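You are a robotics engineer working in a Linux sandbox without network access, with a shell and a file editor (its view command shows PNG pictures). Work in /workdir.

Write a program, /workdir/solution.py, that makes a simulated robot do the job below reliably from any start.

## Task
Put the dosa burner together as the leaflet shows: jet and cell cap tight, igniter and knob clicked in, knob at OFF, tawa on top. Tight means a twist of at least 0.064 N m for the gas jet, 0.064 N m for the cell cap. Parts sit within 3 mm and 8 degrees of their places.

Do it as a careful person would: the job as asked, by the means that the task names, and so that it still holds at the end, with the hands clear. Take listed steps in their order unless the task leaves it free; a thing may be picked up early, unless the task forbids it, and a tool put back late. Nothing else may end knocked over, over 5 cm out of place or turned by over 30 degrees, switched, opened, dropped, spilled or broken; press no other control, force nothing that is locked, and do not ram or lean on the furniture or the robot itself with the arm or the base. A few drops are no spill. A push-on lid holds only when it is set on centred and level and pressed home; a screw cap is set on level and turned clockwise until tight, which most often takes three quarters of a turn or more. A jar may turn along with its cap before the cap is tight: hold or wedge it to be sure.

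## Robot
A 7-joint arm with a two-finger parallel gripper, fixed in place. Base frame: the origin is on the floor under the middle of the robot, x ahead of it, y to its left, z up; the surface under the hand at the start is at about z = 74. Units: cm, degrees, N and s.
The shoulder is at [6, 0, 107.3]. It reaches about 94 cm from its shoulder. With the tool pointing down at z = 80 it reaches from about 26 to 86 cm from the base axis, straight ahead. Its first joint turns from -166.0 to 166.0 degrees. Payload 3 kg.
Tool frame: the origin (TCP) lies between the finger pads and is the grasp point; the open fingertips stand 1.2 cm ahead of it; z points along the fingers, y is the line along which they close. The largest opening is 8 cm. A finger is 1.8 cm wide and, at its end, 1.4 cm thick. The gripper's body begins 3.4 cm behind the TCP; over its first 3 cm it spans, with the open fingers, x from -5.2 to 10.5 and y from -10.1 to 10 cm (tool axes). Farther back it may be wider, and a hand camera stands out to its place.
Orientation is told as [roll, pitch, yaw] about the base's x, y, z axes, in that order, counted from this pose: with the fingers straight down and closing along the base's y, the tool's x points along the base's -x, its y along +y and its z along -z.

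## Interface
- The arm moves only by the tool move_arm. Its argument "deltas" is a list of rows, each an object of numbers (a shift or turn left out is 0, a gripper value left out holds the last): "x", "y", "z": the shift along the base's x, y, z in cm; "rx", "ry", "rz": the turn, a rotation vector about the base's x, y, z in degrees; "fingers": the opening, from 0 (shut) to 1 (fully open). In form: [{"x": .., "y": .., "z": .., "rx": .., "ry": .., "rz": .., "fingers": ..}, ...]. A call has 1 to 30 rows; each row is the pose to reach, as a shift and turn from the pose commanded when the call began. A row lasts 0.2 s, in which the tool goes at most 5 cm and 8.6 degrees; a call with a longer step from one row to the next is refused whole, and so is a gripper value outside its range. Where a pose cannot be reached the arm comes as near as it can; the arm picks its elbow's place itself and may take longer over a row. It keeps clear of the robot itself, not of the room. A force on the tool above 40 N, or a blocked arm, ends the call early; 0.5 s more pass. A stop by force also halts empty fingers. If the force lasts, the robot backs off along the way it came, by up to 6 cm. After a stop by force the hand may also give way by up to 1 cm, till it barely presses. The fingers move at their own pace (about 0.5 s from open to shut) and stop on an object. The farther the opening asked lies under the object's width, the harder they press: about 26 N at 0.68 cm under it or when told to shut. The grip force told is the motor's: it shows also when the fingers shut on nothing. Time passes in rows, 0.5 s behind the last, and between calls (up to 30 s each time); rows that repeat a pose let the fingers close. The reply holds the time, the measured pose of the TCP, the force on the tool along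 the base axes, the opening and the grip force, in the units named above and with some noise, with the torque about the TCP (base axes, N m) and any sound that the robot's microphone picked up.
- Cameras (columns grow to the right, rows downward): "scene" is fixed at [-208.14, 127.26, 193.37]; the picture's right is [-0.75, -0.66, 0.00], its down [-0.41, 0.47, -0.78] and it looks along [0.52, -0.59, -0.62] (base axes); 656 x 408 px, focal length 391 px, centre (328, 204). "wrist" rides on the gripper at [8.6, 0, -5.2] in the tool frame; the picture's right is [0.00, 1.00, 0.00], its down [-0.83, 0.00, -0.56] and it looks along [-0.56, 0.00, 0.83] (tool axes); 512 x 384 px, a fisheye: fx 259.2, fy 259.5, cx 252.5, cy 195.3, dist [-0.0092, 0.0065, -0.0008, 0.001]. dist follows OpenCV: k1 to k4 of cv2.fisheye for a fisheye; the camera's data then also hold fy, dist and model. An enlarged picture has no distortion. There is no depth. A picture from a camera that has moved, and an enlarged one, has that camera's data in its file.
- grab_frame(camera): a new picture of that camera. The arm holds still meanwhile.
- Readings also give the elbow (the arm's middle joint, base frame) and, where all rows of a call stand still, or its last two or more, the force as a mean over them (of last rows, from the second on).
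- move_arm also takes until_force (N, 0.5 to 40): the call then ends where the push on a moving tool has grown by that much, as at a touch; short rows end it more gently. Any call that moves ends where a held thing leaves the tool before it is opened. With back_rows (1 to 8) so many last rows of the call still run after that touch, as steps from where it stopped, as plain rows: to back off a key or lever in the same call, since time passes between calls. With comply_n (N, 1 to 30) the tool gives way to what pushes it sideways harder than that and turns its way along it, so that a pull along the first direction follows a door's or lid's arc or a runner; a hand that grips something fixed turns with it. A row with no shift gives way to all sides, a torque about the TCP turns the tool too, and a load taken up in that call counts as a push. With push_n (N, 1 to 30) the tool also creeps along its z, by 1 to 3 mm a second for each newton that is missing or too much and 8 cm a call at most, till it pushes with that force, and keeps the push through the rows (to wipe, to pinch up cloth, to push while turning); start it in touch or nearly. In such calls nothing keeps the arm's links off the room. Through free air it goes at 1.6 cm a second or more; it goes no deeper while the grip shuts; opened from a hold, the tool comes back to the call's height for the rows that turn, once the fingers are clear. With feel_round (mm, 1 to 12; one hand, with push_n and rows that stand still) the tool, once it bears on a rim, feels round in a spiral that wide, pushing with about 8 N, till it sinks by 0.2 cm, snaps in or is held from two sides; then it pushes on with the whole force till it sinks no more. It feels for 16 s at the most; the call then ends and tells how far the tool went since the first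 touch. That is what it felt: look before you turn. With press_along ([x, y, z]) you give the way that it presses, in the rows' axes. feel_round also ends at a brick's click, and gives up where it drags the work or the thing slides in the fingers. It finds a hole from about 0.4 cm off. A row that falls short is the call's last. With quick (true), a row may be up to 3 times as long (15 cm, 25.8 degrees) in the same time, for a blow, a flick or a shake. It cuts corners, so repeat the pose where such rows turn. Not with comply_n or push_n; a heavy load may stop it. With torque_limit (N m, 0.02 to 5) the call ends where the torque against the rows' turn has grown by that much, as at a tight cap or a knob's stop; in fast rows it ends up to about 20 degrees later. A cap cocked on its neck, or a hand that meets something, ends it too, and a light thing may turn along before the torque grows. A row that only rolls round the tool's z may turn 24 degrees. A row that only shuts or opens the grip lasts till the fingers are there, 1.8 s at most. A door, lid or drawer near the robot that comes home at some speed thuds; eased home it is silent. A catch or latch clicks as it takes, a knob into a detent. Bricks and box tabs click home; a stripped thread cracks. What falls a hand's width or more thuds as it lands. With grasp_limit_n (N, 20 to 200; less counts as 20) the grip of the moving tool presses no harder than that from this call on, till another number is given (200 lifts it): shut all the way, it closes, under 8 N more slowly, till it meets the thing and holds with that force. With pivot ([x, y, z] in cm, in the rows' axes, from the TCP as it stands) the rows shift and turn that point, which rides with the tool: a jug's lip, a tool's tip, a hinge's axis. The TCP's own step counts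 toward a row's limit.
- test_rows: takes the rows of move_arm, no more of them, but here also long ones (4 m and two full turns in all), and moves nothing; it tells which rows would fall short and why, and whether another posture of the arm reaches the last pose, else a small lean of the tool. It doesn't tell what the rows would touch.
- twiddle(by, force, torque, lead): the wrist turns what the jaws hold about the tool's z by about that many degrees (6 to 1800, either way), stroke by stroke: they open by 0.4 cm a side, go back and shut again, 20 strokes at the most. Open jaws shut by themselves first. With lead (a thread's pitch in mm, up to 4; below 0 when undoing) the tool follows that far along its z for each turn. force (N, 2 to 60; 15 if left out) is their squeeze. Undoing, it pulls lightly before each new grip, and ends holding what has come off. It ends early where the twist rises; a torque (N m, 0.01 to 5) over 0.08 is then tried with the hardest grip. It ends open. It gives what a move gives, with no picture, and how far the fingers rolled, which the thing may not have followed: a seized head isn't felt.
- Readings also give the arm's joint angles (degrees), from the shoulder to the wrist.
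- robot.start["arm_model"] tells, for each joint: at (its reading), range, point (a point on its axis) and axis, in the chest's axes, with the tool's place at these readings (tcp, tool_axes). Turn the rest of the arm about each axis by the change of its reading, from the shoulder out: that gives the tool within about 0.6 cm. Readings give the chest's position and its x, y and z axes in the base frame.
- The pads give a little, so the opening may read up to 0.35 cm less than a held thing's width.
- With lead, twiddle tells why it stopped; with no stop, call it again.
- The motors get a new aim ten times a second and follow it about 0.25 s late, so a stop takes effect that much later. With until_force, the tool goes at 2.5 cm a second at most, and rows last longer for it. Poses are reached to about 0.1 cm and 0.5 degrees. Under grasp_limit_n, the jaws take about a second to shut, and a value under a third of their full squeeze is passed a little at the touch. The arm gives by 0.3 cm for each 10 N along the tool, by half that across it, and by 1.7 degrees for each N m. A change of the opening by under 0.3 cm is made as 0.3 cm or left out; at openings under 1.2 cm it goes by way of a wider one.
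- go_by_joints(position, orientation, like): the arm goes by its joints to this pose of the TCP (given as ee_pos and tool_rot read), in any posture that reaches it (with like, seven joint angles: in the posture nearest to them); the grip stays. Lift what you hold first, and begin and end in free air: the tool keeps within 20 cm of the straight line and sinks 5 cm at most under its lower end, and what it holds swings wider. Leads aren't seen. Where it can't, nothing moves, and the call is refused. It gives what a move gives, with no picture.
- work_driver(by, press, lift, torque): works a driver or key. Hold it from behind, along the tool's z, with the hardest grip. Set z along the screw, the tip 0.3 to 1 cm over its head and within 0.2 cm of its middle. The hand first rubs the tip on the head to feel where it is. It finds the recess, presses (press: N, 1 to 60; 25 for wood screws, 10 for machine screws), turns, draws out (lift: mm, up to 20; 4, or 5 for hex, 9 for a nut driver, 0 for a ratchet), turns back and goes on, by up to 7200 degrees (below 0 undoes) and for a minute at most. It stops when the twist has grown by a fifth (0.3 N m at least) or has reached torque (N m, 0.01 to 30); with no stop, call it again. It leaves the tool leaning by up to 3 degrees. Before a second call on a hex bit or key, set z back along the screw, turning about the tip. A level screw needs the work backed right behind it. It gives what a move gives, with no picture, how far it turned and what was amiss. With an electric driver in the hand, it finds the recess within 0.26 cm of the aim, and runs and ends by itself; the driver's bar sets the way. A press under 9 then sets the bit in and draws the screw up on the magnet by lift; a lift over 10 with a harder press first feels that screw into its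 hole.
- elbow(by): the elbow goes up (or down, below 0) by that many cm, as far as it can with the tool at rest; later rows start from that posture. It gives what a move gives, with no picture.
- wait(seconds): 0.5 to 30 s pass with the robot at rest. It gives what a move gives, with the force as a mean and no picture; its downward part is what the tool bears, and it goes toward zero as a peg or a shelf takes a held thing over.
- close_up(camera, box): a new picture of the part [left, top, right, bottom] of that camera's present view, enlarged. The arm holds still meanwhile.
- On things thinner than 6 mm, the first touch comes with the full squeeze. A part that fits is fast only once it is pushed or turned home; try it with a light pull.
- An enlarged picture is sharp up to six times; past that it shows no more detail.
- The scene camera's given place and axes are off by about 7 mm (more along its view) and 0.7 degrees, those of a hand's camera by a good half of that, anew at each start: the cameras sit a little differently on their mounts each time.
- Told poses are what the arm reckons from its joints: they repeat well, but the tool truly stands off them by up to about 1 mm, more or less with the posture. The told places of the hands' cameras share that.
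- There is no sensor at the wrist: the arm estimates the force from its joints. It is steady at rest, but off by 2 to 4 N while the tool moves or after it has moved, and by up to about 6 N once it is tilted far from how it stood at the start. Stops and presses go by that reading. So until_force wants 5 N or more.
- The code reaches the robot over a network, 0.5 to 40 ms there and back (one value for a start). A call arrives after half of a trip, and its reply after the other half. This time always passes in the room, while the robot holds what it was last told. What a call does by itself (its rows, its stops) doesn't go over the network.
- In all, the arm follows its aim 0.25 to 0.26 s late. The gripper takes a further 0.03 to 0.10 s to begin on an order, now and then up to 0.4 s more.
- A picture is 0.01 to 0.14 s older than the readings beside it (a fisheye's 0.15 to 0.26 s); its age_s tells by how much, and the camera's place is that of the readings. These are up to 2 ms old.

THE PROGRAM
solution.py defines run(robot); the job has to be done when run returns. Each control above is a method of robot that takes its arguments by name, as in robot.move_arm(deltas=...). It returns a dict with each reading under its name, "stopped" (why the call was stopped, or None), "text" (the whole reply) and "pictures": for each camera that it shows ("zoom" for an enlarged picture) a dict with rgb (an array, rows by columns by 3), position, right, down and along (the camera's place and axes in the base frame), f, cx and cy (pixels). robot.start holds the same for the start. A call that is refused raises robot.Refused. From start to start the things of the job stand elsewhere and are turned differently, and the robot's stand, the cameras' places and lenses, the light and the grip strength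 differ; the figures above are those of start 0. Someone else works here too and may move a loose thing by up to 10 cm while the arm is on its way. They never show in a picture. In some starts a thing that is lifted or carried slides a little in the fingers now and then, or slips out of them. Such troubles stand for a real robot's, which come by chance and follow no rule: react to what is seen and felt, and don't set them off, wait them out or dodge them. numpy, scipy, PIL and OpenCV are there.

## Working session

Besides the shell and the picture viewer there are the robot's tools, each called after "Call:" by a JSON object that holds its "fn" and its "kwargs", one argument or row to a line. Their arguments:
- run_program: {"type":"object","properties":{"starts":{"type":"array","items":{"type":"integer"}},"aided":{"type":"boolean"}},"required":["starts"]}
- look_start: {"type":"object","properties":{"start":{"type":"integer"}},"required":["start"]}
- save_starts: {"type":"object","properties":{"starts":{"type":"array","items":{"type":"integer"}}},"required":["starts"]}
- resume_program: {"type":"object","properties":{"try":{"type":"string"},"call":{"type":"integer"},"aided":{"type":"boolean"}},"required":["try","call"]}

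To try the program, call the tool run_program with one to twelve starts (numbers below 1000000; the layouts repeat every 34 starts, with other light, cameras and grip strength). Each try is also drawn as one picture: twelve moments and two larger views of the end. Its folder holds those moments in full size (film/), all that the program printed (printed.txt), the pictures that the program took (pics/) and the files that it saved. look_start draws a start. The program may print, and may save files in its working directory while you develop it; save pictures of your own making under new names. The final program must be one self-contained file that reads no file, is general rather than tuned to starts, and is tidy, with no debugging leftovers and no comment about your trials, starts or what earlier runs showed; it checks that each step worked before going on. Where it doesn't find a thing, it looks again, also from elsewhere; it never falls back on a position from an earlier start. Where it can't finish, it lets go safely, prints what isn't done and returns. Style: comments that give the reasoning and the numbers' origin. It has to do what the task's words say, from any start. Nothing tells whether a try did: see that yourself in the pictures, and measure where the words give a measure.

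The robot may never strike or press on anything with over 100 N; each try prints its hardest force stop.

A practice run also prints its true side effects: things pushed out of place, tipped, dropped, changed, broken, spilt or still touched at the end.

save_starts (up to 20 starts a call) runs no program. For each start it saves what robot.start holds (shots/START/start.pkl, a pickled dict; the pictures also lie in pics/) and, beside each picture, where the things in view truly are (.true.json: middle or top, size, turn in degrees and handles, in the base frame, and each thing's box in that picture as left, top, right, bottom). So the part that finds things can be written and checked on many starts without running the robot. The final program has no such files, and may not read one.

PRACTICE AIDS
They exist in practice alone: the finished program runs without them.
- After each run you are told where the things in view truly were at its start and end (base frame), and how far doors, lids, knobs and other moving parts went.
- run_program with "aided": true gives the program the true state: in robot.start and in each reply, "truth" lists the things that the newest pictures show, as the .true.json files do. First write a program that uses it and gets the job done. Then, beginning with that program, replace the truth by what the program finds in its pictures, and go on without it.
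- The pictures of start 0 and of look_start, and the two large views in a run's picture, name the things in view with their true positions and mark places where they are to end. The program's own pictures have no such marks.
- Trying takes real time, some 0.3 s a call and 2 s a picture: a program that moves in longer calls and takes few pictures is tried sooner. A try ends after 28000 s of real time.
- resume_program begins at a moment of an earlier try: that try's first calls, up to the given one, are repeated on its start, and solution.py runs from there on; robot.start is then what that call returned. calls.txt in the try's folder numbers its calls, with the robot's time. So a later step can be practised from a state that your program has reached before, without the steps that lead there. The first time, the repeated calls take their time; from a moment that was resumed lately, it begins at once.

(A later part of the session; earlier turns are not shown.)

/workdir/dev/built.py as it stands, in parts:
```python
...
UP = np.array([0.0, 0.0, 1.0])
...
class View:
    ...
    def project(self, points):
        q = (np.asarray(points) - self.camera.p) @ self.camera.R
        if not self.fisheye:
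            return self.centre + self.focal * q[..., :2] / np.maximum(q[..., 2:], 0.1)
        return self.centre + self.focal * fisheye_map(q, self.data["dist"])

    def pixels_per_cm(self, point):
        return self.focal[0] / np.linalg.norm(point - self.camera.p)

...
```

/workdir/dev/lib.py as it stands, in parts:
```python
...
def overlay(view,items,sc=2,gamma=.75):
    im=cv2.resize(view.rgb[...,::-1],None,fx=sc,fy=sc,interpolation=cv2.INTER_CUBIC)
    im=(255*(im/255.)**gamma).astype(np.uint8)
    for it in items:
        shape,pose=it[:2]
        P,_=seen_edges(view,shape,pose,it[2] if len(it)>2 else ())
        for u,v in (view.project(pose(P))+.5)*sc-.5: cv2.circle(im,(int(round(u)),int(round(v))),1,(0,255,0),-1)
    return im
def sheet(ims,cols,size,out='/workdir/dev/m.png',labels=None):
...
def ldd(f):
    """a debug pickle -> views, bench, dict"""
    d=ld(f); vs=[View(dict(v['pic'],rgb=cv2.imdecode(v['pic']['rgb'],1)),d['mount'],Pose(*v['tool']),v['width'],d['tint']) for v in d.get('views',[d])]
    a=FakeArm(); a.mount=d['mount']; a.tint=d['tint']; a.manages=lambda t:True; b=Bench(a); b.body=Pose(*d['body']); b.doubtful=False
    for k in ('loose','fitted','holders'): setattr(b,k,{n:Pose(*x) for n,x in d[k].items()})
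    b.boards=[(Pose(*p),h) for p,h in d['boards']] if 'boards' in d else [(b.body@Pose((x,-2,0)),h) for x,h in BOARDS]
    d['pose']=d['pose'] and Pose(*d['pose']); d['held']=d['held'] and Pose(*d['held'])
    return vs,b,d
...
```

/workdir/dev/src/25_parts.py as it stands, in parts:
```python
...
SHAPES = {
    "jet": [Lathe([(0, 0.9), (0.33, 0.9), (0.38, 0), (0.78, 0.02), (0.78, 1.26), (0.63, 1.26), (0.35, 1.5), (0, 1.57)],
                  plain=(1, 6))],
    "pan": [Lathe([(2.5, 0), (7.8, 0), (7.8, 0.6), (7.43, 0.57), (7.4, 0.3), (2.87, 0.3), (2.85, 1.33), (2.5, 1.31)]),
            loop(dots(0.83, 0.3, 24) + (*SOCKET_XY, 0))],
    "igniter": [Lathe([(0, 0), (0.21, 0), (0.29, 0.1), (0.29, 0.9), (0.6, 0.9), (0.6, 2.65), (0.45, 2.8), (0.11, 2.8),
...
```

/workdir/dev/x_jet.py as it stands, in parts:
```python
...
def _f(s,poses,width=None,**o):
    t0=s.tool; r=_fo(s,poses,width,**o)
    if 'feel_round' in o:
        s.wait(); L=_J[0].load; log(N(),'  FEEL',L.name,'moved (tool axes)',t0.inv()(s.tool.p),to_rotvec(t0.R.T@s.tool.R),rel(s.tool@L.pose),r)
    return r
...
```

Call:
{"fn": "run_program", "kwargs": {
  "starts": [77,111,145,82,60,22,80,85],
  "aided": true
}}

```text
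start 77: the program ran to its end; ended at 424 s after 225 calls; force stops 4, the hardest at 75 N; side effects: none; picture: runs/037_start77/film.png
truly, at the start (base frame, cm): steel burner body middle [50.0, 47.3, 78.7], turned -46.0 degrees; drip pan middle [18.5, 65.6, 75.7], turned -45.0 degrees; burner cup middle [39.5, 63.6, 76.3], turned -174.0 degrees; flame ring middle [32.1, 56.6, 75.8], turned -45.0 degrees; burner top middle [27.9, 48.4, 75.7], turned 120.0 degrees; round pan stand middle [32.7, 78.6, 78.0], turned -45.0 degrees; igniter cell middle [72.8, 17.5, 77.5], turned -47.0 degrees; black iron tawa middle [71.4, 29.2, 77.4], turned -137.0 degrees; gas knob middle [66.8, 12.8, 76.2], turned -47.0 degrees; cell cap middle [56.1, 25.8, 75.9], turned -47.0 degrees
truly, at the end (base frame, cm): steel burner body middle [58.7, 36.6, 79.4], turned 20.0 degrees; drip pan middle [18.5, 65.6, 75.7], turned -45.0 degrees; burner cup middle [39.5, 63.6, 76.3], turned -174.0 degrees; flame ring middle [32.1, 56.6, 75.8], turned -45.0 degrees; burner top middle [27.9, 48.4, 75.7], turned 120.0 degrees; round pan stand middle [32.7, 78.6, 78.0], turned -45.0 degrees; igniter cell middle [72.8, 17.5, 77.5], turned -47.0 degrees; black iron tawa middle [71.5, 29.4, 77.4], turned -124.0 degrees; gas jet middle [58.1, 38.1, 84.1], turned 119.0 degrees; spark igniter middle [57.1, 21.7, 83.2], turned 1.0 degrees; gas knob middle [66.8, 12.8, 76.2], turned -47.0 degrees; cell cap middle [55.7, 24.1, 83.8], turned -53.0 degrees; parts board middle [71.0, 28.8, 75.1], turned -47.0 degrees
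jet: the arm stopped on its way: stopped in row 7: the held thing left the tool; the commanded pose is now the measured one
cap: it sits too askew in the fingers to be screwed on
cap: the arm stopped on its way: stopped in row 16: the force on the tool passed its limit at 43 N (the readings are from after the stop); the commanded pose is now the measured one
cap: the arm stopped on its way: stopped in row 5: the force on the tool passed its limit at 61 N (the readings are from after the stop); the commanded pose is now the measured one
cap: the arm stopped on its way: stopped in row 5: the force on the tool passed its limit at 75 N (the readings are from after the stop); the commanded pose is now the measured one

start 111: the program ran to its end; ended at 427 s after 224 calls; force stops 4, the hardest at 129 N; side effects: none; picture: runs/037_start111/film.png
truly, at the start (base frame, cm): steel burner body middle [50.0, 47.3, 78.7], turned -46.0 degrees; drip pan middle [18.5, 65.6, 75.7], turned -45.0 degrees; burner cup middle [39.5, 63.6, 76.3], turned -174.0 degrees; flame ring middle [32.1, 56.6, 75.8], turned -45.0 degrees; burner top middle [27.9, 48.4, 75.7], turned 120.0 degrees; round pan stand middle [32.7, 78.6, 78.0], turned -45.0 degrees; igniter cell middle [72.8, 17.5, 77.5], turned -47.0 degrees; black iron tawa middle [71.4, 29.2, 77.4], turned -137.0 degrees; gas jet middle [29.2, 61.4, 75.7], turned 125.0 degrees; spark igniter middle [49.3, 67.8, 75.6], turned -136.0 degrees; gas knob middle [66.8, 12.9, 76.2], turned -47.0 degrees; cell cap middle [56.1, 25.8, 75.9], turned -47.0 degrees
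truly, at the end (base frame, cm): steel burner body middle [58.8, 36.3, 79.4], turned 20.0 degrees; drip pan middle [18.5, 65.6, 75.7], turned -45.0 degrees; burner cup middle [39.5, 63.6, 76.3], turned -174.0 degrees; flame ring middle [32.1, 56.6, 75.8], turned -45.0 degrees; burner top middle [27.9, 48.4, 75.7], turned 120.0 degrees; round pan stand middle [32.7, 78.6, 78.0], turned -45.0 degrees; igniter cell middle [72.8, 17.5, 77.5], turned -47.0 degrees; black iron tawa middle [71.6, 29.5, 77.4], turned -122.0 degrees; gas jet middle [58.2, 37.8, 84.1], turned 121.0 degrees; gas knob middle [66.9, 12.9, 76.2], turned -47.0 degrees; cell cap middle [55.7, 23.8, 83.9], turned -60.0 degrees; parts board middle [71.1, 28.8, 75.1], turned -47.0 degrees
jet: the arm stopped on its way: stopped in row 6: the held thing left the tool; the commanded pose is now the measured one
cap: it sits too askew in the fingers to be screwed on
cap: the arm stopped on its way: stopped in row 16: the force on the tool passed its limit at 129 N (the readings are from after the stop); the commanded pose is now the measured one
cap: the arm stopped on its way: stopped in row 5: the force on the tool passed its limit at 64 N (the readings are from after the stop); the commanded pose is now the measured one
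cap: the arm stopped on its way: stopped in row 5: the force on the tool passed its limit at 44 N (the readings are from after the stop); the commanded pose is now the measured one

start 145: the program ran to its end; ended at 917 s after 468 calls; force stops 1, the hardest at 45 N; side effects: ds igniter on the floor; picture: runs/037_start145/film.png
truly, at the start (base frame, cm): steel burner body middle [50.0, 47.3, 78.7], turned -46.0 degrees; drip pan middle [18.5, 65.6, 75.7], turned -45.0 degrees; burner cup middle [39.5, 63.6, 76.3], turned -174.0 degrees; flame ring middle [32.1, 56.6, 75.8], turned -45.0 degrees; burner top middle [27.9, 48.4, 75.7], turned 120.0 degrees; round pan stand middle [32.7, 78.6, 78.0], turned -45.0 degrees; black iron tawa middle [71.4, 29.2, 77.4], turned -137.0 degrees; gas jet middle [29.2, 61.4, 75.7], turned 125.0 degrees; parts board middle [29.7, 68.6, 75.1], turned -45.0 degrees
truly, at the end (base frame, cm): steel burner body middle [49.3, 47.0, 78.7], turned -44.0 degrees; drip pan middle [18.5, 65.6, 75.7], turned -45.0 degrees; burner cup middle [39.5, 63.6, 76.3], turned -174.0 degrees; flame ring middle [32.1, 56.6, 75.8], turned -45.0 degrees; burner top middle [27.9, 48.4, 75.7], turned 120.0 degrees; round pan stand middle [32.7, 78.6, 78.0], turned -45.0 degrees; igniter cell middle [72.8, 17.5, 77.5], turned -47.0 degrees; black iron tawa middle [71.4, 29.2, 77.4], turned -137.0 degrees; gas jet middle [50.3, 48.0, 83.5], turned -125.0 degrees; gas knob middle [66.8, 12.9, 76.2], turned -47.0 degrees; cell cap middle [31.7, 64.2, 75.9], turned -130.0 degrees; parts board middle [29.7, 68.6, 75.1], turned -45.0 degrees
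jet: it sits too askew in the fingers to be screwed on
jet: the arm stopped on its way: stopped in row 2: the held thing left the tool; the commanded pose is now the measured one
jet: it sits too askew in the fingers to be screwed on
cap: it does not go in
cap: it does not get tight
cap: it sits too askew in the fingers to be screwed on
cap: it sits too askew in the fingers to be screwed on

start 82: the program ran to its end; ended at 722 s after 424 calls; force stops 0; side effects: none; picture: runs/037_start82/film.png
truly, at the start (base frame, cm): steel burner body middle [50.9, 41.7, 78.7], turned -46.0 degrees; drip pan middle [14.8, 60.2, 75.7], turned -5.0 degrees; burner cup middle [38.1, 56.4, 76.3], turned -48.0 degrees; flame ring middle [31.7, 50.7, 75.8], turned -48.0 degrees; burner top middle [25.9, 45.2, 75.7], turned -48.0 degrees; round pan stand middle [30.8, 75.4, 78.0], turned -140.0 degrees; igniter cell middle [71.8, 8.6, 77.5], turned -48.0 degrees; black iron tawa middle [70.8, 20.4, 77.4], turned -138.0 degrees; gas jet middle [33.8, 62.8, 75.7], turned -49.0 degrees; spark igniter middle [41.4, 64.0, 75.6], turned -20.0 degrees; gas knob middle [65.8, 4.1, 76.2], turned -48.0 degrees; cell cap middle [55.3, 17.3, 75.9], turned -48.0 degrees; parts board middle [30.0, 62.9, 75.1], turned -48.0 degrees
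truly, at the end (base frame, cm): steel burner body middle [53.2, 38.3, 79.3], turned -33.0 degrees; drip pan middle [14.8, 60.2, 75.7], turned -5.0 degrees; burner cup middle [38.1, 56.4, 76.3], turned -48.0 degrees; flame ring middle [31.7, 50.7, 75.8], turned -48.0 degrees; burner top middle [25.9, 45.2, 75.7], turned -48.0 degrees; round pan stand middle [30.8, 75.4, 78.0], turned -140.0 degrees; igniter cell middle [71.8, 8.6, 77.5], turned -48.0 degrees; black iron tawa middle [70.8, 20.4, 77.4], turned -138.0 degrees; gas jet middle [53.9, 39.6, 84.0], turned -83.0 degrees; spark igniter middle [41.4, 64.0, 75.6], turned -18.0 degrees; gas knob middle [65.8, 4.1, 76.2], turned -48.0 degrees; cell cap middle [41.2, 33.1, 82.9], turned -102.0 degrees
jet: it sits too askew in the fingers to be screwed on
jet: it sits too askew in the fingers to be screwed on
jet: it sits too askew in the fingers to be screwed on
cap: it sits too askew in the fingers to be screwed on
cap: it sits too askew in the fingers to be screwed on
cap: it sits too askew in the fingers to be screwed on
cap: it sits too askew in the fingers to be screwed on

start 60: the program ran to its end; ended at 544 s after 238 calls; force stops 2, the hardest at 40 N; side effects: none; picture: runs/037_start60/film.png
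truly, at the start (base frame, cm): steel burner body middle [43.6, 42.3, 78.7], turned -45.0 degrees; drip pan middle [15.3, 64.5, 75.7], turned -48.0 degrees; burner cup middle [34.7, 60.6, 76.3], turned -48.0 degrees; flame ring middle [26.0, 56.1, 75.8], turned 2.0 degrees; burner top middle [21.1, 48.3, 75.7], turned 56.0 degrees; round pan stand middle [30.0, 76.8, 78.0], turned -48.0 degrees; igniter cell middle [70.8, 12.5, 77.5], turned -40.0 degrees; black iron tawa middle [68.1, 24.1, 77.4], turned -130.0 degrees; gas jet middle [29.7, 62.8, 75.7], turned -48.0 degrees; spark igniter middle [45.3, 66.4, 75.6], turned 58.0 degrees; gas knob middle [65.5, 7.2, 76.2], turned -40.0 degrees; cell cap middle [53.3, 18.8, 75.9], turned -40.0 degrees; parts board middle [67.7, 23.6, 75.1], turned -40.0 degrees
truly, at the end (base frame, cm): steel burner body middle [43.0, 42.0, 78.7], turned -44.0 degrees; drip pan middle [15.3, 64.5, 75.7], turned -48.0 degrees; burner cup middle [34.7, 60.6, 76.3], turned -48.0 degrees; flame ring middle [26.0, 56.1, 75.8], turned 2.0 degrees; burner top middle [21.1, 48.3, 75.7], turned 56.0 degrees; round pan stand middle [30.0, 76.8, 78.0], turned -48.0 degrees; igniter cell middle [70.8, 12.5, 77.5], turned -40.0 degrees; black iron tawa middle [68.1, 24.1, 77.4], turned -130.0 degrees; gas jet middle [43.9, 43.0, 83.5], turned -123.0 degrees; spark igniter middle [45.5, 66.3, 75.6], turned -31.0 degrees; gas knob middle [65.5, 7.2, 76.2], turned -40.0 degrees; cell cap middle [30.2, 39.1, 82.1], turned 30.0 degrees
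jet: it sits too askew in the fingers to be screwed on
jet: it sits too askew in the fingers to be screwed on
jet: the arm stopped on its way: stopped in row 2: the held thing left the tool; the commanded pose is now the measured one

start 22: the program crashed; ended at 536 s after 338 calls; force stops 0; side effects: ds cell cap is still touched; picture: runs/037_start22/film.png
truly, at the start (base frame, cm): steel burner body middle [49.6, 39.7, 78.7], turned -45.0 degrees; drip pan middle [14.4, 58.0, 75.7], turned -141.0 degrees; burner cup middle [36.0, 56.5, 76.3], turned -50.0 degrees; flame ring middle [29.4, 51.0, 75.8], turned -50.0 degrees; burner top middle [23.8, 43.5, 75.7], turned 147.0 degrees; round pan stand middle [31.9, 73.0, 78.0], turned -50.0 degrees; igniter cell middle [73.2, 8.1, 77.5], turned -43.0 degrees; black iron tawa middle [71.0, 19.7, 77.4], turned -133.0 degrees; gas jet middle [27.7, 59.6, 75.7], turned -41.0 degrees; spark igniter middle [42.9, 62.6, 77.0], turned -50.0 degrees; gas knob middle [67.6, 3.0, 76.2], turned -43.0 degrees; cell cap middle [55.9, 15.2, 75.9], turned -43.0 degrees; parts board middle [70.6, 19.3, 75.1], turned -43.0 degrees
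truly, at the end (base frame, cm): steel burner body middle [41.4, 32.4, 77.9], turned -45.0 degrees; drip pan middle [14.4, 58.0, 75.7], turned -141.0 degrees; burner cup middle [36.0, 56.5, 76.3], turned -50.0 degrees; flame ring middle [29.4, 51.0, 75.8], turned -50.0 degrees; burner top middle [23.8, 43.5, 75.7], turned 147.0 degrees; round pan stand middle [31.9, 73.0, 78.0], turned -50.0 degrees; black iron tawa middle [71.0, 19.7, 77.4], turned -133.0 degrees; gas jet middle [42.1, 33.1, 82.8], turned -93.0 degrees; cell cap middle [-14.5, 36.5, 99.9], turned 126.0 degrees
jet: it sits too askew in the fingers to be screwed on
jet: the body is not where it was
jet: the arm stopped on its way: stopped in row 7: the held thing left the tool; the commanded pose is now the measured one
cap: it is no longer where it was
cap: the body is not where it was
cap: the arm stopped on its way: the pose is out of reach
cap: the arm stopped on its way: the pose is out of reach
Traceback (most recent call last):
  File "solution.py", line 2022, in leave
    self.recover()
    ~~~~~~~~~~~~^^
  File "solution.py", line 1804, in recover
    bench.find_body()
    ~~~~~~~~~~~~~~~^^
  File "solution.py", line 1314, in find_body
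    arm.move(tool_pose(SHOULDER + turn("z", heading) @ (reach, 0, 8), heading))
    ~~~~~~~~^^^^^^^^^^^^^^^^^^^^^^^^^^^^^^^^^^^^^^^^^^^^^^^^^^^^^^^^^^^^^^^^^^^
  File "solution.py", line 945, in move
    raise Trouble(f"the arm stopped on its way: {why}")
<run_path>.Trouble: the arm stopped on its way: the pose is out of reach

During handling of the above exception, another exception occurred:

Traceback (most recent call last):
  File "solution.py", line 2161, in run
    try: _run(Logged(robot))
         ~~~~^^^^^^^^^^^^^^^
  File "solution.py", line 2185, in _run
    job.leave()
    ~~~~~~~~~^^
  File "solution.py", line 2025, in leave
    self.arm.lower(self.arm.aim.p[2] - TABLE_Z, TOUCH, 2.5)
    ~~~~~~~~~~~~~~^^^^^^^^^^^^^^^^^^^^^^^^^^^^^^^^^^^^^^^^^
  File "solution.py", line 2142, in _lo
    r=_lower(s,*a); L=_J[0].load
  File "solution.py", line 973, in lower
    raise Trouble(why)
<run_path>.Trouble: the pose is out of reach

start 80: the program ran to its end; ended at 765 s after 349 calls; force stops 0; side effects: none; picture: runs/037_start80/film.png
truly, at the start (base frame, cm): steel burner body middle [54.0, 31.8, 78.7], turned -45.0 degrees; drip pan middle [20.6, 48.2, 75.7], turned -43.0 degrees; burner cup middle [40.3, 45.8, 76.3], turned -43.0 degrees; flame ring middle [34.4, 39.5, 75.8], turned -43.0 degrees; burner top middle [26.2, 34.0, 75.7], turned 161.0 degrees; round pan stand middle [36.3, 63.1, 78.0], turned 50.0 degrees; igniter cell middle [79.3, -0.9, 77.5], turned -40.0 degrees; black iron tawa middle [76.6, 10.6, 77.4], turned -130.0 degrees; gas jet middle [30.4, 44.0, 75.7], turned -143.0 degrees; spark igniter middle [46.5, 55.4, 75.6], turned 60.0 degrees; gas knob middle [73.9, -6.2, 76.2], turned -40.0 degrees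; cell cap middle [61.7, 5.5, 75.9], turned -40.0 degrees; parts board middle [31.7, 51.5, 75.1], turned -43.0 degrees
truly, at the end (base frame, cm): steel burner body middle [58.2, 29.4, 78.7], turned -34.0 degrees; drip pan middle [20.6, 48.2, 75.7], turned -43.0 degrees; burner cup middle [40.3, 45.8, 76.3], turned -43.0 degrees; flame ring middle [34.4, 39.5, 75.8], turned -43.0 degrees; burner top middle [26.2, 34.0, 75.7], turned 161.0 degrees; round pan stand middle [36.3, 63.1, 78.0], turned 50.0 degrees; igniter cell middle [79.3, -0.9, 77.5], turned -40.0 degrees; black iron tawa middle [76.6, 10.6, 77.4], turned -130.0 degrees; gas jet middle [62.1, 29.4, 82.0], turned -98.0 degrees; spark igniter middle [46.3, 55.5, 75.6], turned 149.0 degrees; gas knob middle [73.9, -6.2, 76.2], turned -40.0 degrees; cell cap middle [46.2, 24.3, 82.6], turned -5.0 degrees
jet: it does not get tight
jet: it is no longer where it was
jet: the fingers shut to 0.5 cm, not 1.5
jet: it is no longer where it was
cap: it sits too askew in the fingers to be screwed on
cap: it sits too askew in the fingers to be screwed on
cap: it sits too askew in the fingers to be screwed on
cap: it sits too askew in the fingers to be screwed on

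start 85: the program ran to its end; ended at 508 s after 299 calls; force stops 3, the hardest at 90 N; side effects: none; picture: runs/037_start85/film.png
truly, at the start (base frame, cm): steel burner body middle [58.4, 41.1, 78.7], turned -47.0 degrees; drip pan middle [21.3, 57.4, 75.7], turned -58.0 degrees; burner cup middle [45.7, 55.9, 76.3], turned -43.0 degrees; flame ring middle [39.8, 49.6, 75.8], turned -43.0 degrees; burner top middle [32.1, 40.9, 75.7], turned 105.0 degrees; round pan stand middle [39.5, 71.6, 78.0], turned -43.0 degrees; igniter cell middle [81.0, 8.2, 77.5], turned -48.0 degrees; black iron tawa middle [80.0, 20.0, 77.4], turned -138.0 degrees; gas jet middle [34.7, 52.8, 75.7], turned 111.0 degrees; spark igniter middle [56.0, 62.7, 75.6], turned 118.0 degrees; gas knob middle [74.9, 3.8, 76.2], turned -48.0 degrees; cell cap middle [64.5, 17.0, 75.9], turned -48.0 degrees
truly, at the end (base frame, cm): steel burner body middle [68.1, 27.4, 79.2], turned 13.0 degrees; drip pan middle [21.3, 57.4, 75.7], turned -58.0 degrees; round pan stand middle [39.5, 71.6, 78.0], turned -43.0 degrees; igniter cell middle [81.3, 8.2, 77.6], turned -47.0 degrees; black iron tawa middle [86.1, 21.5, 77.4], turned -118.0 degrees; gas jet middle [67.8, 28.9, 84.0], turned 103.0 degrees; spark igniter middle [46.1, 46.8, 74.6], turned 169.0 degrees; gas knob middle [75.2, 3.6, 76.2], turned -56.0 degrees; cell cap middle [63.5, 15.3, 83.5], turned -54.0 degrees; parts board middle [79.6, 19.7, 75.1], turned -48.0 degrees
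jet: it sits too askew in the fingers to be screwed on
jet: the arm stopped on its way: stopped in row 6: the held thing left the tool; the commanded pose is now the measured one
cap: it sits too askew in the fingers to be screwed on
cap: it sits too askew in the fingers to be screwed on
cap: the arm stopped on its way: stopped in row 17: the force on the tool passed its limit at 90 N (the readings are from after the stop); the commanded pose is now the measured one
cap: the arm stopped on its way: stopped in row 5: the force on the tool passed its limit at 62 N (the readings are from after the stop); the commanded pose is now the measured one
```

```bash
cd /workdir && for d in runs/037_*; do echo $d; grep -h "FEEL\|lower\|inhand\|twiddle\|!!!!\|grasp .*SPOT" $d/trace.txt | sed 's/  */ /g; s/twist.*lean [0-9]*$//; s/moved (tool axes)//' | cut -c1-150; done | head -230
```

```text
runs/037_start111
 grasp 1.1 (90, 180) askew [ -5. 1. -12.] twist 177 lean 8 open 2.9 cost 1.4 room -0.06 sunk 0.37 SPOT cpu 3
71 lower True [ -0.62 -10.68 0.76] tilt 95.1 yaw 109.5 
102 inhand jet [ 0. 0.03 -0.03] [ 0.01 0.83 -0.02] m 0.37 w 1.48
106 lower True [-0. -0.06 1.87] tilt 0.2 yaw -29.9 
108 FEEL jet  [ 0.31 -0.02 0.08] [0. 0. 0.1] [ 0.03 -0.37 1.79] tilt 0.2 yaw -30.0 stopped in row 5: it sank and bears again, or is held from two side
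114 inhand jet [ 0.01 -0.01 -0.09] [0.01 0.8 0. ] m 0.35 w 1.48
118 lower True [ 0.03 -0.06 2.12] tilt 0.2 yaw -30.0 
120 FEEL jet  [-0.01 0.03 0.28] [ 0.02 -0.6 0.6 ] [ 0.01 -0.04 1.84] tilt 0.5 yaw -30.6 stopped in row 5: it sank and bears again, or is held from two
122 !!!! jet: the arm stopped on its way: stopped in row 6: the held thing left the tool; the commanded pose is now the measured one
 153 twiddle 360.0 84.48 None 
 154 twiddle 360.0 84.42 None 
 155 twiddle 323.0 84.35 the twist at the wrist rose to the torque asked for 
183 inhand cap [-0.04 0.01 0.01] [-0.05 -0.74 -0.01] m 0.39 w 2.74
187 lower True [ -7.15 -12.37 0.4 ] tilt 0.2 yaw -0.0 
189 FEEL cap  [ 0.02 -0.06 0.01] [-0.51 -0. 1.4 ] [ -7.1 -12.38 0.39] tilt 0.4 yaw -1.4 None
195 inhand cap [-0.08 0.02 0.11] [-0.18 3.29 0. ] m 0.39 w 2.74
199 lower True [ -7.16 -12.33 0.61] tilt 0.4 yaw -0.2 
201 FEEL cap  [0.14 0.11 0.18] [-0.14 -0.1 1.1 ] [ -7.25 -12.47 0.42] tilt 0.6 yaw -1.3 None
207 inhand cap [-0.01 -0.01 0.09] [-0.16 2.99 0.15] m 0.39 w 2.72
207 !!!! cap: it sits too askew in the fingers to be screwed on
210 !!!! cap: the arm stopped on its way: stopped in row 16: the force on the tool passed its limit at 129 N (the readings are from after the stop); t
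213 !!!! cap: the arm stopped on its way: stopped in row 5: the force on the tool passed its limit at 64 N (the readings are from after the stop); the
216 !!!! cap: the arm stopped on its way: stopped in row 5: the force on the tool passed its limit at 44 N (the readings are from after the stop); the
220 lower True [ 20.54 -13.05 0.78] tilt 1.4 yaw 30.1 
runs/037_start145
 grasp 1.1 (90, 180) askew [ -5. 1. -12.] twist 176 lean 8 open 2.9 cost 1.4 room -0.07 sunk 0.37 SPOT cpu 3
74 lower True [ -0.6 -10.74 0.7 ] tilt 94.9 yaw 109.5 
105 inhand jet [-0. 0.03 -0.01] [-0.07 1.31 0.02] m 0.43 w 1.45
109 lower True [-0.01 -0.02 1.85] tilt 0.5 yaw 90.3 
111 FEEL jet  [0.25 0.01 0.03] [-0.21 -0.1 -0.4 ] [-0.02 -0.27 1.81] tilt 0.5 yaw 90.7 stopped in row 5: it sank and bears again, or is held from two 
117 inhand jet [ 0.01 0.04 -0.01] [-0.06 1.65 0.04] m 0.44 w 1.45
121 lower True [-0.04 0.01 2.06] tilt 0.1 yaw 90.0 
123 FEEL jet  [ 0.13 -0.03 0.23] [-0.01 -0.5 -0.1 ] [-0.01 -0.09 1.82] tilt 0.6 yaw 90.1 stopped in row 5: it sank and bears again, or is held from tw
129 inhand jet [-0.14 -0.02 0.68] [ 0.1 -3.89 -0.06] m 0.46 w 1.43
129 !!!! jet: it sits too askew in the fingers to be screwed on
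131 !!!! jet: the arm stopped on its way: stopped in row 2: the held thing left the tool; the commanded pose is now the measured one
163 inhand jet [-0.11 0.06 0.34] [-0.12 -5.74 -0.26] m 0.39 w 1.5
163 !!!! jet: it sits too askew in the fingers to be screwed on
168 lower True [20.53 -6.31 -6.35] tilt 0.1 yaw -14.2 
194 inhand jet [0.01 0.05 0.03] [-0.14 1.09 0.03] m 0.44 w 1.45
198 lower True [-0.09 0.01 2.18] tilt 0.4 yaw -60.0 
200 FEEL jet  [ 0.02 -0.09 0.43] [-0.36 -0.19 1.7 ] [0. 0.01 1.75] tilt 0.3 yaw -61.7 None
206 inhand jet [-0.03 -0.01 -0.1 ] [-0.04 0.72 0.01] m 0.44 w 1.45
210 lower True [-0. 0.09 2.25] tilt 0.1 yaw -60.0 
212 FEEL jet  [ 0.2 -0.01 0.39] [-0. -0.1 -0.1] [ 0.03 -0.09 1.85] tilt 0.2 yaw -59.9 stopped in row 5: it sank and bears again, or is held from two s
218 inhand jet [-0.04 -0. -0.04] [-0.02 1.64 0.02] m 0.44 w 1.45
222 lower True [0.01 0.01 2.22] tilt 0.4 yaw -60.0 
224 FEEL jet  [0.16 0.01 0.34] [-0.28 -0.1 0.3 ] [ 0.01 -0.12 1.87] tilt 0.3 yaw -60.2 stopped in row 5: it sank and bears again, or is held from two 
 226 twiddle 360.0 84.33 None 
 227 twiddle 360.0 84.34 None 
 228 twiddle 314.0 84.25 the twist at the wrist rose to the torque asked for 
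249 inhand cap [-0.05 0.05 0.08] [ 0.08 -0.28 0.02] m 0.52 w 2.74
253 lower True [ -7.17 -12.41 0.36] tilt 0.1 yaw -0.4 
255 FEEL cap  [ 0.06 -0.06 0. ] [ 0.1 0.1 -0.2] [ -7.09 -12.47 0.36] tilt 0.2 yaw -0.2 None
261 inhand cap [-0.05 -0.02 0.02] [-0.17 -1. -0. ] m 0.53 w 2.71
265 lower True [ -7.17 -12.29 0.57] tilt 0.3 yaw 0.2 
267 FEEL cap  [ 0.06 0.22 -0.01] [-0.13 -0.19 1.3 ] [ -7.38 -12.38 0.58] tilt 0.1 yaw -1.1 None
273 inhand cap [ 0.01 0. -0.02] [-0.04 0.11 -0.02] m 0.54 w 2.71
277 lower True [ -7.19 -12.28 0.57] tilt 0.2 yaw 0.4 
279 FEEL cap  [ 0.11 0.31 -0.03] [ 0.17 -0.19 1.5 ] [ -7.48 -12.43 0.6 ] tilt 0.3 yaw -1.1 None
283 inhand cap [-0.01 0. -0.05] [0.03 0.28 0.01] m 0.53 w 2.71
287 lower True [ -7.17 -12.34 0.62] tilt 0.1 yaw 0.3 
289 FEEL cap  [ 0.02 0.3 -0.01] [ 0.18 -0.2 1.4 ] [ -7.45 -12.4 0.63] tilt 0.1 yaw -1.1 None
293 inhand cap [-0. 0. 0.01] [0.05 0.24 0.01] m 0.56 w 2.71
297 lower True [ -7.14 -12.3 0.63] tilt 0.4 yaw 0.4 
299 FEEL cap  [0.07 0.17 0. ] [ 0.29 -0.4 1.3 ] [ -7.29 -12.38 0.63] tilt 0.3 yaw -0.9 None
302 !!!! cap: it does not go in
307 lower True [ 20.45 -12.14 -6.28] tilt 0.4 yaw 45.2 
331 inhand cap [-0.07 0.04 0.05] [-0.04 -0.5 0.04] m 0.51 w 2.74
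335 lower True [ -7.22 -12.36 0.59] tilt 0.4 yaw 0.2 
337 FEEL cap  [0.08 0.13 0.01] [0.29 0.3 1.1 ] [ -7.32 -12.47 0.58] tilt 0.2 yaw -0.9 None
343 inhand cap [-0.03 0.02 0. ] [0.08 0.35 0. ] m 0.52 w 2.74
347 lower True [ -7.21 -12.26 0.58] tilt 0.1 yaw 0.1 
349 FEEL cap  [0.07 0.22 0.01] [-0.1 -0.2 1.4] [ -7.42 -12.35 0.58] tilt 0.2 yaw -1.3 None
355 inhand cap [-0.01 -0.02 -0.02] [-0.04 0.32 0. ] m 0.51 w 2.74
359 lower True [ -7.27 -12.34 0.61] tilt 0.1 yaw -0.1 
361 FEEL cap  [0.11 0.13 0.03] [-0.09 -0. 1. ] [ -7.39 -12.47 0.58] tilt 0.2 yaw -1.1 None
 363 twiddle 360.0 83.71 None 
 364 twiddle 50.0 83.5 the grip shut on nothing 
 365 twiddle 0.0 83.5 the jaws are shut, and hold nothing 
366 !!!! cap: it does not get tight
388 inhand cap [-0.07 0.03 0.1 ] [-0.16 -0.72 0.04] m 0.54 w 2.78
392 lower True [ -7.25 -12.27 0.61] tilt 0.2 yaw 172.4 
394 FEEL cap  [-0.13 0.25 0.32] [ 0.42 0.2 -1.4 ] [ -7.51 -12.21 0.29] tilt 0.3 yaw 173.8 stopped in row 5: the force on the tool passed its limit at 
400 inhand cap [ 0.04 -0.01 0.06] [ 0.04 23.01 -0.17] m 0.31 w 2.74
400 !!!! cap: it sits too askew in the fingers to be screwed on
411 lower True [-24.64 -2.5 -6.47] tilt 0.1 yaw 165.6 
435 inhand cap [-0.15 0.04 0.05] [-0. -0.23 0. ] m 0.52 w 2.74
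439 lower True [ -7.22 -12.33 0.61] tilt 0.1 yaw 59.8 
441 FEEL cap  [ 0.62 -0.19 0.15] [-0.1 0. -0.4] [ -6.92 -12.91 0.46] tilt 0.1 yaw 60.2 None
447 inhand cap [-0.06 0.02 0.02] [-0.16 2.23 -0.03] m 0.47 w 2.83
451 lower True [ -7.19 -12.32 0.64] tilt 0.3 yaw 60.0 
453 FEEL cap  [0.01 0.22 0.12] [ 0.45 -0.09 1.2 ] [ -7.38 -12.36 0.52] tilt 0.6 yaw 58.8 None
459 inhand cap [ 0.01 -0.01 -0.05] [-0.1 1.9 0.09] m 0.51 w 2.81
459 !!!! cap: it sits too askew in the fingers to be screwed on
464 lower True [-24.82 -2.32 -6.28] tilt 0.2 yaw 47.1 
runs/037_start22
68 inhand jet [ 0. -0.07 -0.04] [ 0.08 1.25 -0.09] m 0.36 w 1.44
72 lower True [0.03 0. 2.2 ] tilt 0.4 yaw -7.8 
74 FEEL jet  [0.12 0.05 0.3 ] [-0. 0.3 -0.1] [-0.02 -0.11 1.9 ] tilt 0.1 yaw -7.7 stopped in row 5: it sank and bears again, or is held from two sides
80 inhand jet [0.01 0.04 0.02] [-0.02 1.3 0.06] m 0.39 w 1.44
84 lower True [-0.03 0.04 2.17] tilt 0.3 yaw -7.7 
86 FEEL jet  [0.1 0.01 0.3 ] [-0. 0.4 0. ] [-0.04 -0.05 1.87] tilt 0.2 yaw -7.7 stopped in row 5: it sank and bears again, or is held from two sides; 
92 inhand jet [-0.17 -0.02 0.32] [-0.03 -6.76 -0.14] m 0.34 w 1.44
92 !!!! jet: it sits too askew in the fingers to be screwed on
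97 lower True [ 0.05 -12.29 0.67] tilt 4.5 yaw -9.3 
121 inhand jet [ 0. -0.06 -0.08] [0.04 1.15 0.01] m 0.36 w 1.44
121 !!!! jet: the body is not where it was
143 lower True [ 0.09 -12.25 -0.16] tilt 1.4 yaw -2.6 
167 inhand jet [ 0.01 -0.05 0.08] [-0.04 0.84 0.04] m 0.33 w 1.44
171 lower True [ 0. -0.04 1.84] tilt 0.1 yaw 45.1 
173 FEEL jet  [ 0.32 -0.02 -0. ] [-0.19 -0.6 0.5 ] [ 0.03 -0.34 1.84] tilt 0.6 yaw 44.6 stopped in row 5: it sank and bears again, or is held from two
179 inhand jet [ 0.03 -0.02 -0.04] [-0.14 -0.07 0.05] m 0.35 w 1.44
183 lower True [-0.02 -0.02 1.84] tilt 0.2 yaw 45.0 
185 FEEL jet  [0.27 0.06 0.06] [-0.1 -0.4 0.1] [-0.08 -0.28 1.78] tilt 0.2 yaw 44.9 stopped in row 5: it sank and bears again, or is held from two sid
191 inhand jet [-0. 0.02 -0.11] [-0.13 0.61 0.02] m 0.33 w 1.44
195 lower True [-0.03 -0.07 1.91] tilt 0.2 yaw 44.9 
197 FEEL jet  [0.93 0.17 0.87] [-0.41 -0.2 -0.4 ] [-0.2 -0.98 1.02] tilt 0.5 yaw 45.3 stopped in row 5: it sank and bears again, or is held from two s
 199 twiddle 360.0 83.7 None 
 200 twiddle 360.0 83.68 None 
 201 twiddle 324.0 83.69 the twist at the wrist rose to the torque asked for 
222 !!!! jet: the arm stopped on its way: stopped in row 7: the held thing left the tool; the commanded pose is now the measured one
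247 !!!! cap: it is no longer where it was
280 inhand cap [-0.1 -0.04 0.06] [-0.14 -0.69 0.02] m 0.45 w 2.77
284 lower False [ -7.23 -12.31 -0.12] tilt 0.3 yaw 142.8 
289 inhand cap [ 0.02 -0.02 -0.04] [0.16 2.2 0.02] m 0.42 w 2.77
293 lower False [ -7.22 -12.27 -0.04] tilt 0.4 yaw 142.5 
298 inhand cap [ 0.05 0.03 -0.01] [-0.08 0.15 0. ] m 0.45 w 2.77
298 !!!! cap: the body is not where it was
320 !!!! cap: the arm stopped on its way: the pose is out of reach
328 !!!! cap: the arm stopped on its way: the pose is out of reach
 self.arm.lower(self.arm.aim.p[2] - TABLE_Z, TOUCH, 2.5)
 r=_lower(s,*a); L=_J[0].load
 File "solution.py", line 973, in lower
runs/037_start60
68 inhand jet [-0.01 -0. -0.13] [ 0. 1.22 -0. ] m 0.39 w 1.47
72 lower True [0.03 0.02 2.22] tilt 0.3 yaw -37.1 
74 FEEL jet  [0.09 0.08 0.36] [0.1 0.2 0.1] [-0.04 -0.07 1.86] tilt 0.1 yaw -37.2 stopped in row 5: it sank and bears again, or is held from two sides
80 inhand jet [ 0.02 0.01 -0.02] [ 0.03 1.15 -0.01] m 0.36 w 1.47
84 lower True [0.03 0.02 2.2 ] tilt 0.4 yaw -37.5 
86 FEEL jet  [ 0.36 -0.09 0.37] [-0.18 -0.2 0.5 ] [ 0.15 -0.31 1.81] tilt 0.4 yaw -38.0 stopped in row 5: it sank and bears again, or is held from two
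92 inhand jet [ 0. 0. -0.07] [ 0. 1.5 -0. ] m 0.38 w 1.47
92 !!!! jet: it sits too askew in the fingers to be screwed on
97 lower True [ -0.04 -12.36 0.01] tilt 3.7 yaw -37.5 
121 inhand jet [ 0.01 -0.02 0.01] [ 0.03 1.16 -0.03] m 0.40 w 1.47
125 lower True [-0.08 -0.02 2.21] tilt 0.1 yaw 45.1 
127 FEEL jet  [ 0.11 -0.05 0.36] [0.32 0.3 1. ] [-0.02 -0.12 1.85] tilt 0.4 yaw 44.1 None
133 inhand jet [-0.13 0.01 0.85] [ 0. -4.05 0.04] m 0.33 w 1.43
133 !!!! jet: it sits too askew in the fingers to be screwed on
135 !!!! jet: the arm stopped on its way: stopped in row 2: the held thing left the tool; the commanded pose is now the measured one
 158 twiddle 360.0 84.46 None 
 159 twiddle 360.0 84.32 None 
 160 twiddle 314.0 84.27 the twist at the wrist rose to the torque asked for 
181 inhand cap [-0.11 -0. 0.03] [-0.04 -0.32 0. ] m 0.41 w 2.73
185 lower True [ -7.18 -12.28 0.36] tilt 0.1 yaw 104.7 
187 FEEL cap  [-0.15 0.14 0.02] [ 0.1 -0.1 0.4] [ -7.34 -12.16 0.34] tilt 0.1 yaw 104.3 None
193 inhand cap [-0.02 -0. -0.06] [ 0.06 -0.51 0.02] m 0.41 w 2.73
197 lower True [ -7.23 -12.24 0.4 ] tilt 0.2 yaw 104.8 
199 FEEL cap  [0.04 0.23 0.03] [ 0.31 -0. -0.6 ] [ -7.44 -12.33 0.37] tilt 0.3 yaw 105.4 None
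205 inhand cap [ 0.02 0.02 -0.01] [ 0.12 1.51 -0.04] m 0.38 w 2.73
209 lower True [ -7.18 -12.33 0.66] tilt 0.3 yaw 105.3 
211 FEEL cap  [0.2 0.31 0.06] [-0.2 -0.1 -0. ] [ -7.45 -12.59 0.6 ] tilt 0.3 yaw 105.3 stopped in row 5: the force on the tool passed its limit at 40 
215 inhand cap [ 0.01 0.01 -0.02] [ 0.04 1.89 -0.03] m 0.39 w 2.73
219 lower True [ -7.24 -12.33 0.71] tilt 0.1 yaw 105.3 
221 FEEL cap  [0.29 0.23 0.26] [0. 0. 0.] [ -7.41 -12.64 0.44] tilt 0.1 yaw 105.3 stopped in row 5: the force on the tool passed its limit at 40 N (th
 223 twiddle 360.0 82.97 None 
 224 twiddle 360.0 82.83 None 
 225 twiddle 324.0 82.64 the twist at the wrist rose to the torque asked for 
runs/037_start77
 grasp 1.1 (90, 180) askew [ -5. 1. -12.] twist 176 lean 8 open 2.9 cost 1.4 room -0.06 sunk 0.37 SPOT cpu 2
76 lower True [ -0.53 -10.7 0.72] tilt 95.1 yaw 109.5 
107 inhand jet [-0. -0.02 0.03] [0.06 0.99 0. ] m 0.38 w 1.47
111 lower True [-0. 0.11 2.12] tilt 0.3 yaw 89.7 
113 FEEL jet  [ 0.13 -0.04 0.35] [ 0.18 -0.1 -0.7 ] [ 0.04 -0. 1.77] tilt 0.4 yaw 90.4 stopped in row 5: it sank and bears again, or is held from two 
119 inhand jet [-0.01 0.01 -0.07] [-0.01 1.01 -0. ] m 0.43 w 1.47
123 lower True [ 0.02 -0.05 1.86] tilt 0.2 yaw 90.1 
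125 FEEL jet  [0.11 0.01 0.02] [-0.3 -0.5 0.1] [-0. -0.15 1.84] tilt 0.4 yaw 90.0 stopped in row 5: it sank and bears again, or is held from two sides
127 !!!! jet: the arm stopped on its way: stopped in row 7: the held thing left the tool; the commanded pose is now the measured one
 154 twiddle 360.0 84.5 None 
 155 twiddle 360.0 84.4 None 
 156 twiddle 323.0 84.25 the twist at the wrist rose to the torque asked for 
184 inhand cap [-0.01 0. 0. ] [-0.15 1.51 0.03] m 0.41 w 2.76
188 lower True [ -7.23 -12.35 0.78] tilt 0.2 yaw 7.5 
190 FEEL cap  [-0.04 -0.31 0.32] [ 0.07 0.15 -5.4 ] [ -6.93 -12.25 0.46] tilt 0.5 yaw 12.9 None
196 inhand cap [0. 0.03 0.03] [0.01 1.34 0.02] m 0.42 w 2.74
200 lower True [ -7.18 -12.31 0.58] tilt 0.2 yaw 7.7 
202 FEEL cap  [-0.04 0.11 0.1 ] [ 0.18 -0. -0.3 ] [ -7.29 -12.29 0.48] tilt 0.2 yaw 7.9 None
208 inhand cap [ 0. -0. 0.14] [ 0.07 4.61 -0.09] m 0.35 w 2.73
208 !!!! cap: it sits too askew in the fingers to be screwed on
211 !!!! cap: the arm stopped on its way: stopped in row 16: the force on the tool passed its limit at 43 N (the readings are from after the stop); th
214 !!!! cap: the arm stopped on its way: stopped in row 5: the force on the tool passed its limit at 61 N (the readings are from after the stop); the
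217 !!!! cap: the arm stopped on its way: stopped in row 5: the force on the tool passed its limit at 75 N (the readings are from after the stop); the
221 lower True [ 20.25 -13.85 1. ] tilt 1.5 yaw 45.5 
runs/037_start80
69 inhand jet [ 0.02 -0.01 0. ] [-0. 0.88 -0.01] m 0.36 w 1.45
73 lower True [-0.01 -0.01 1.85] tilt 0.3 yaw -67.5 
75 FEEL jet  [ 0.19 -0.02 0.2 ] [-0.08 -0.31 1.5 ] [-0.03 -0.2 1.65] tilt 0.3 yaw -69.0 None
81 inhand jet [0.01 0.02 0.11] [-0.01 0.9 0.02] m 0.37 w 1.45
85 lower True [0.03 0. 2.18] tilt 0.2 yaw -67.4 
87 FEEL jet  [-0.27 0.04 0.94] [ 0.3 -0.4 0.1] [0.06 0.32 1.25] tilt 0.6 yaw -67.5 stopped in row 5: it sank and bears again, or is held from two side
93 inhand jet [-0.01 -0.03 -0.01] [ 0.05 -0.17 -0.05] m 0.31 w 1.47
97 lower True [ 0.03 -0.08 1.82] tilt 0.1 yaw -67.5 
99 FEEL jet  [-0.44 -0.02 0.62] [-0. -0.2 -0.1] [0.14 0.36 1.21] tilt 0.2 yaw -67.4 stopped in row 5: it sank and bears again, or is held from two sid
 101 twiddle 130.0 84.07 the grip shut on nothing 
 102 twiddle 360.0 84.04 None 
 103 twiddle 360.0 84.04 None 
 104 twiddle 360.0 84.05 None 
 105 twiddle 360.0 84.07 None 
 106 twiddle 360.0 84.15 None 
 107 twiddle 360.0 84.16 None 
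 108 twiddle 360.0 84.26 None 
109 !!!! jet: it does not get tight
 grasp 1.5 (45, 180) askew [0. 0. 0.] twist -36 lean 1 open 2.9 cost 0.0 room 0.63 sunk 0.00 SPOT cpu 0
127 !!!! jet: it is no longer where it was
 grasp 1.5 (45, 180) askew [0. 0. 0.] twist 70 lean 1 open 2.9 cost 0.0 room 0.54 sunk 0.00 SPOT cpu 0
148 !!!! jet: the fingers shut to 0.5 cm, not 1.5
 grasp 1.5 (45, 0) askew [0. 0. 0.] twist -43 lean 45 open 2.9 cost 0.0 room 1.61 sunk 0.00 SPOT cpu 1
171 !!!! jet: it is no longer where it was
193 inhand cap [-0.03 0.02 -0.04] [ 0.12 1.49 -0.01] m 0.41 w 2.78
197 lower True [ -7.17 -12.4 0.5 ] tilt 0.2 yaw 97.8 
199 FEEL cap  [0.03 0.18 0.05] [-0.59 -0.9 0.2 ] [ -7.37 -12.38 0.45] tilt 0.9 yaw 97.6 None
205 inhand cap [-0.12 -0.03 0.09] [ 0.12 3.52 -0.04] m 0.48 w 2.74
205 !!!! cap: it sits too askew in the fingers to be screwed on
210 lower True [ -0. -12.39 0.52] tilt 4.9 yaw 88.7 
234 inhand cap [ 0. -0.01 0.08] [ 0.01 -0.74 -0.01] m 0.41 w 2.74
238 lower True [ -7.23 -12.29 0.41] tilt 0.1 yaw 172.4 
240 FEEL cap  [-0.03 -0.22 0.02] [-0.11 0.3 1.1 ] [ -7.02 -12.27 0.39] tilt 0.2 yaw 171.3 None
246 inhand cap [-0.09 0.03 0.06] [-0.04 3.57 0.01] m 0.46 w 2.74
250 lower True [ -7.16 -12.34 0.47] tilt 0.5 yaw 172.4 
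```

```bash
cd /workdir/dev && cat > t36.py <<'E'
from lib import *
fs=sorted(glob.glob('../runs/036_*/d*_in_jet.pkl'))[:4]
ims=[]
for f in fs:
    vs,b,d=ldd(f); v=vs[0]; P=d['pose']
    uv=v.project(P(UP*0.6)[None])[0]; r=int(1.25*v.pixels_per_cm(P.p)); u,w=map(int,uv)
    for items in ([],[(SHAPES['jet'],P)]):
        im=overlay(v,items,2,0.6); ims.append(im[max(0,2*(w-r)):2*(w+r),max(0,2*(u-r)):2*(u+r)])
sheet(ims,4,480)
E
python3 t36.py
```

```text
(no output)
```

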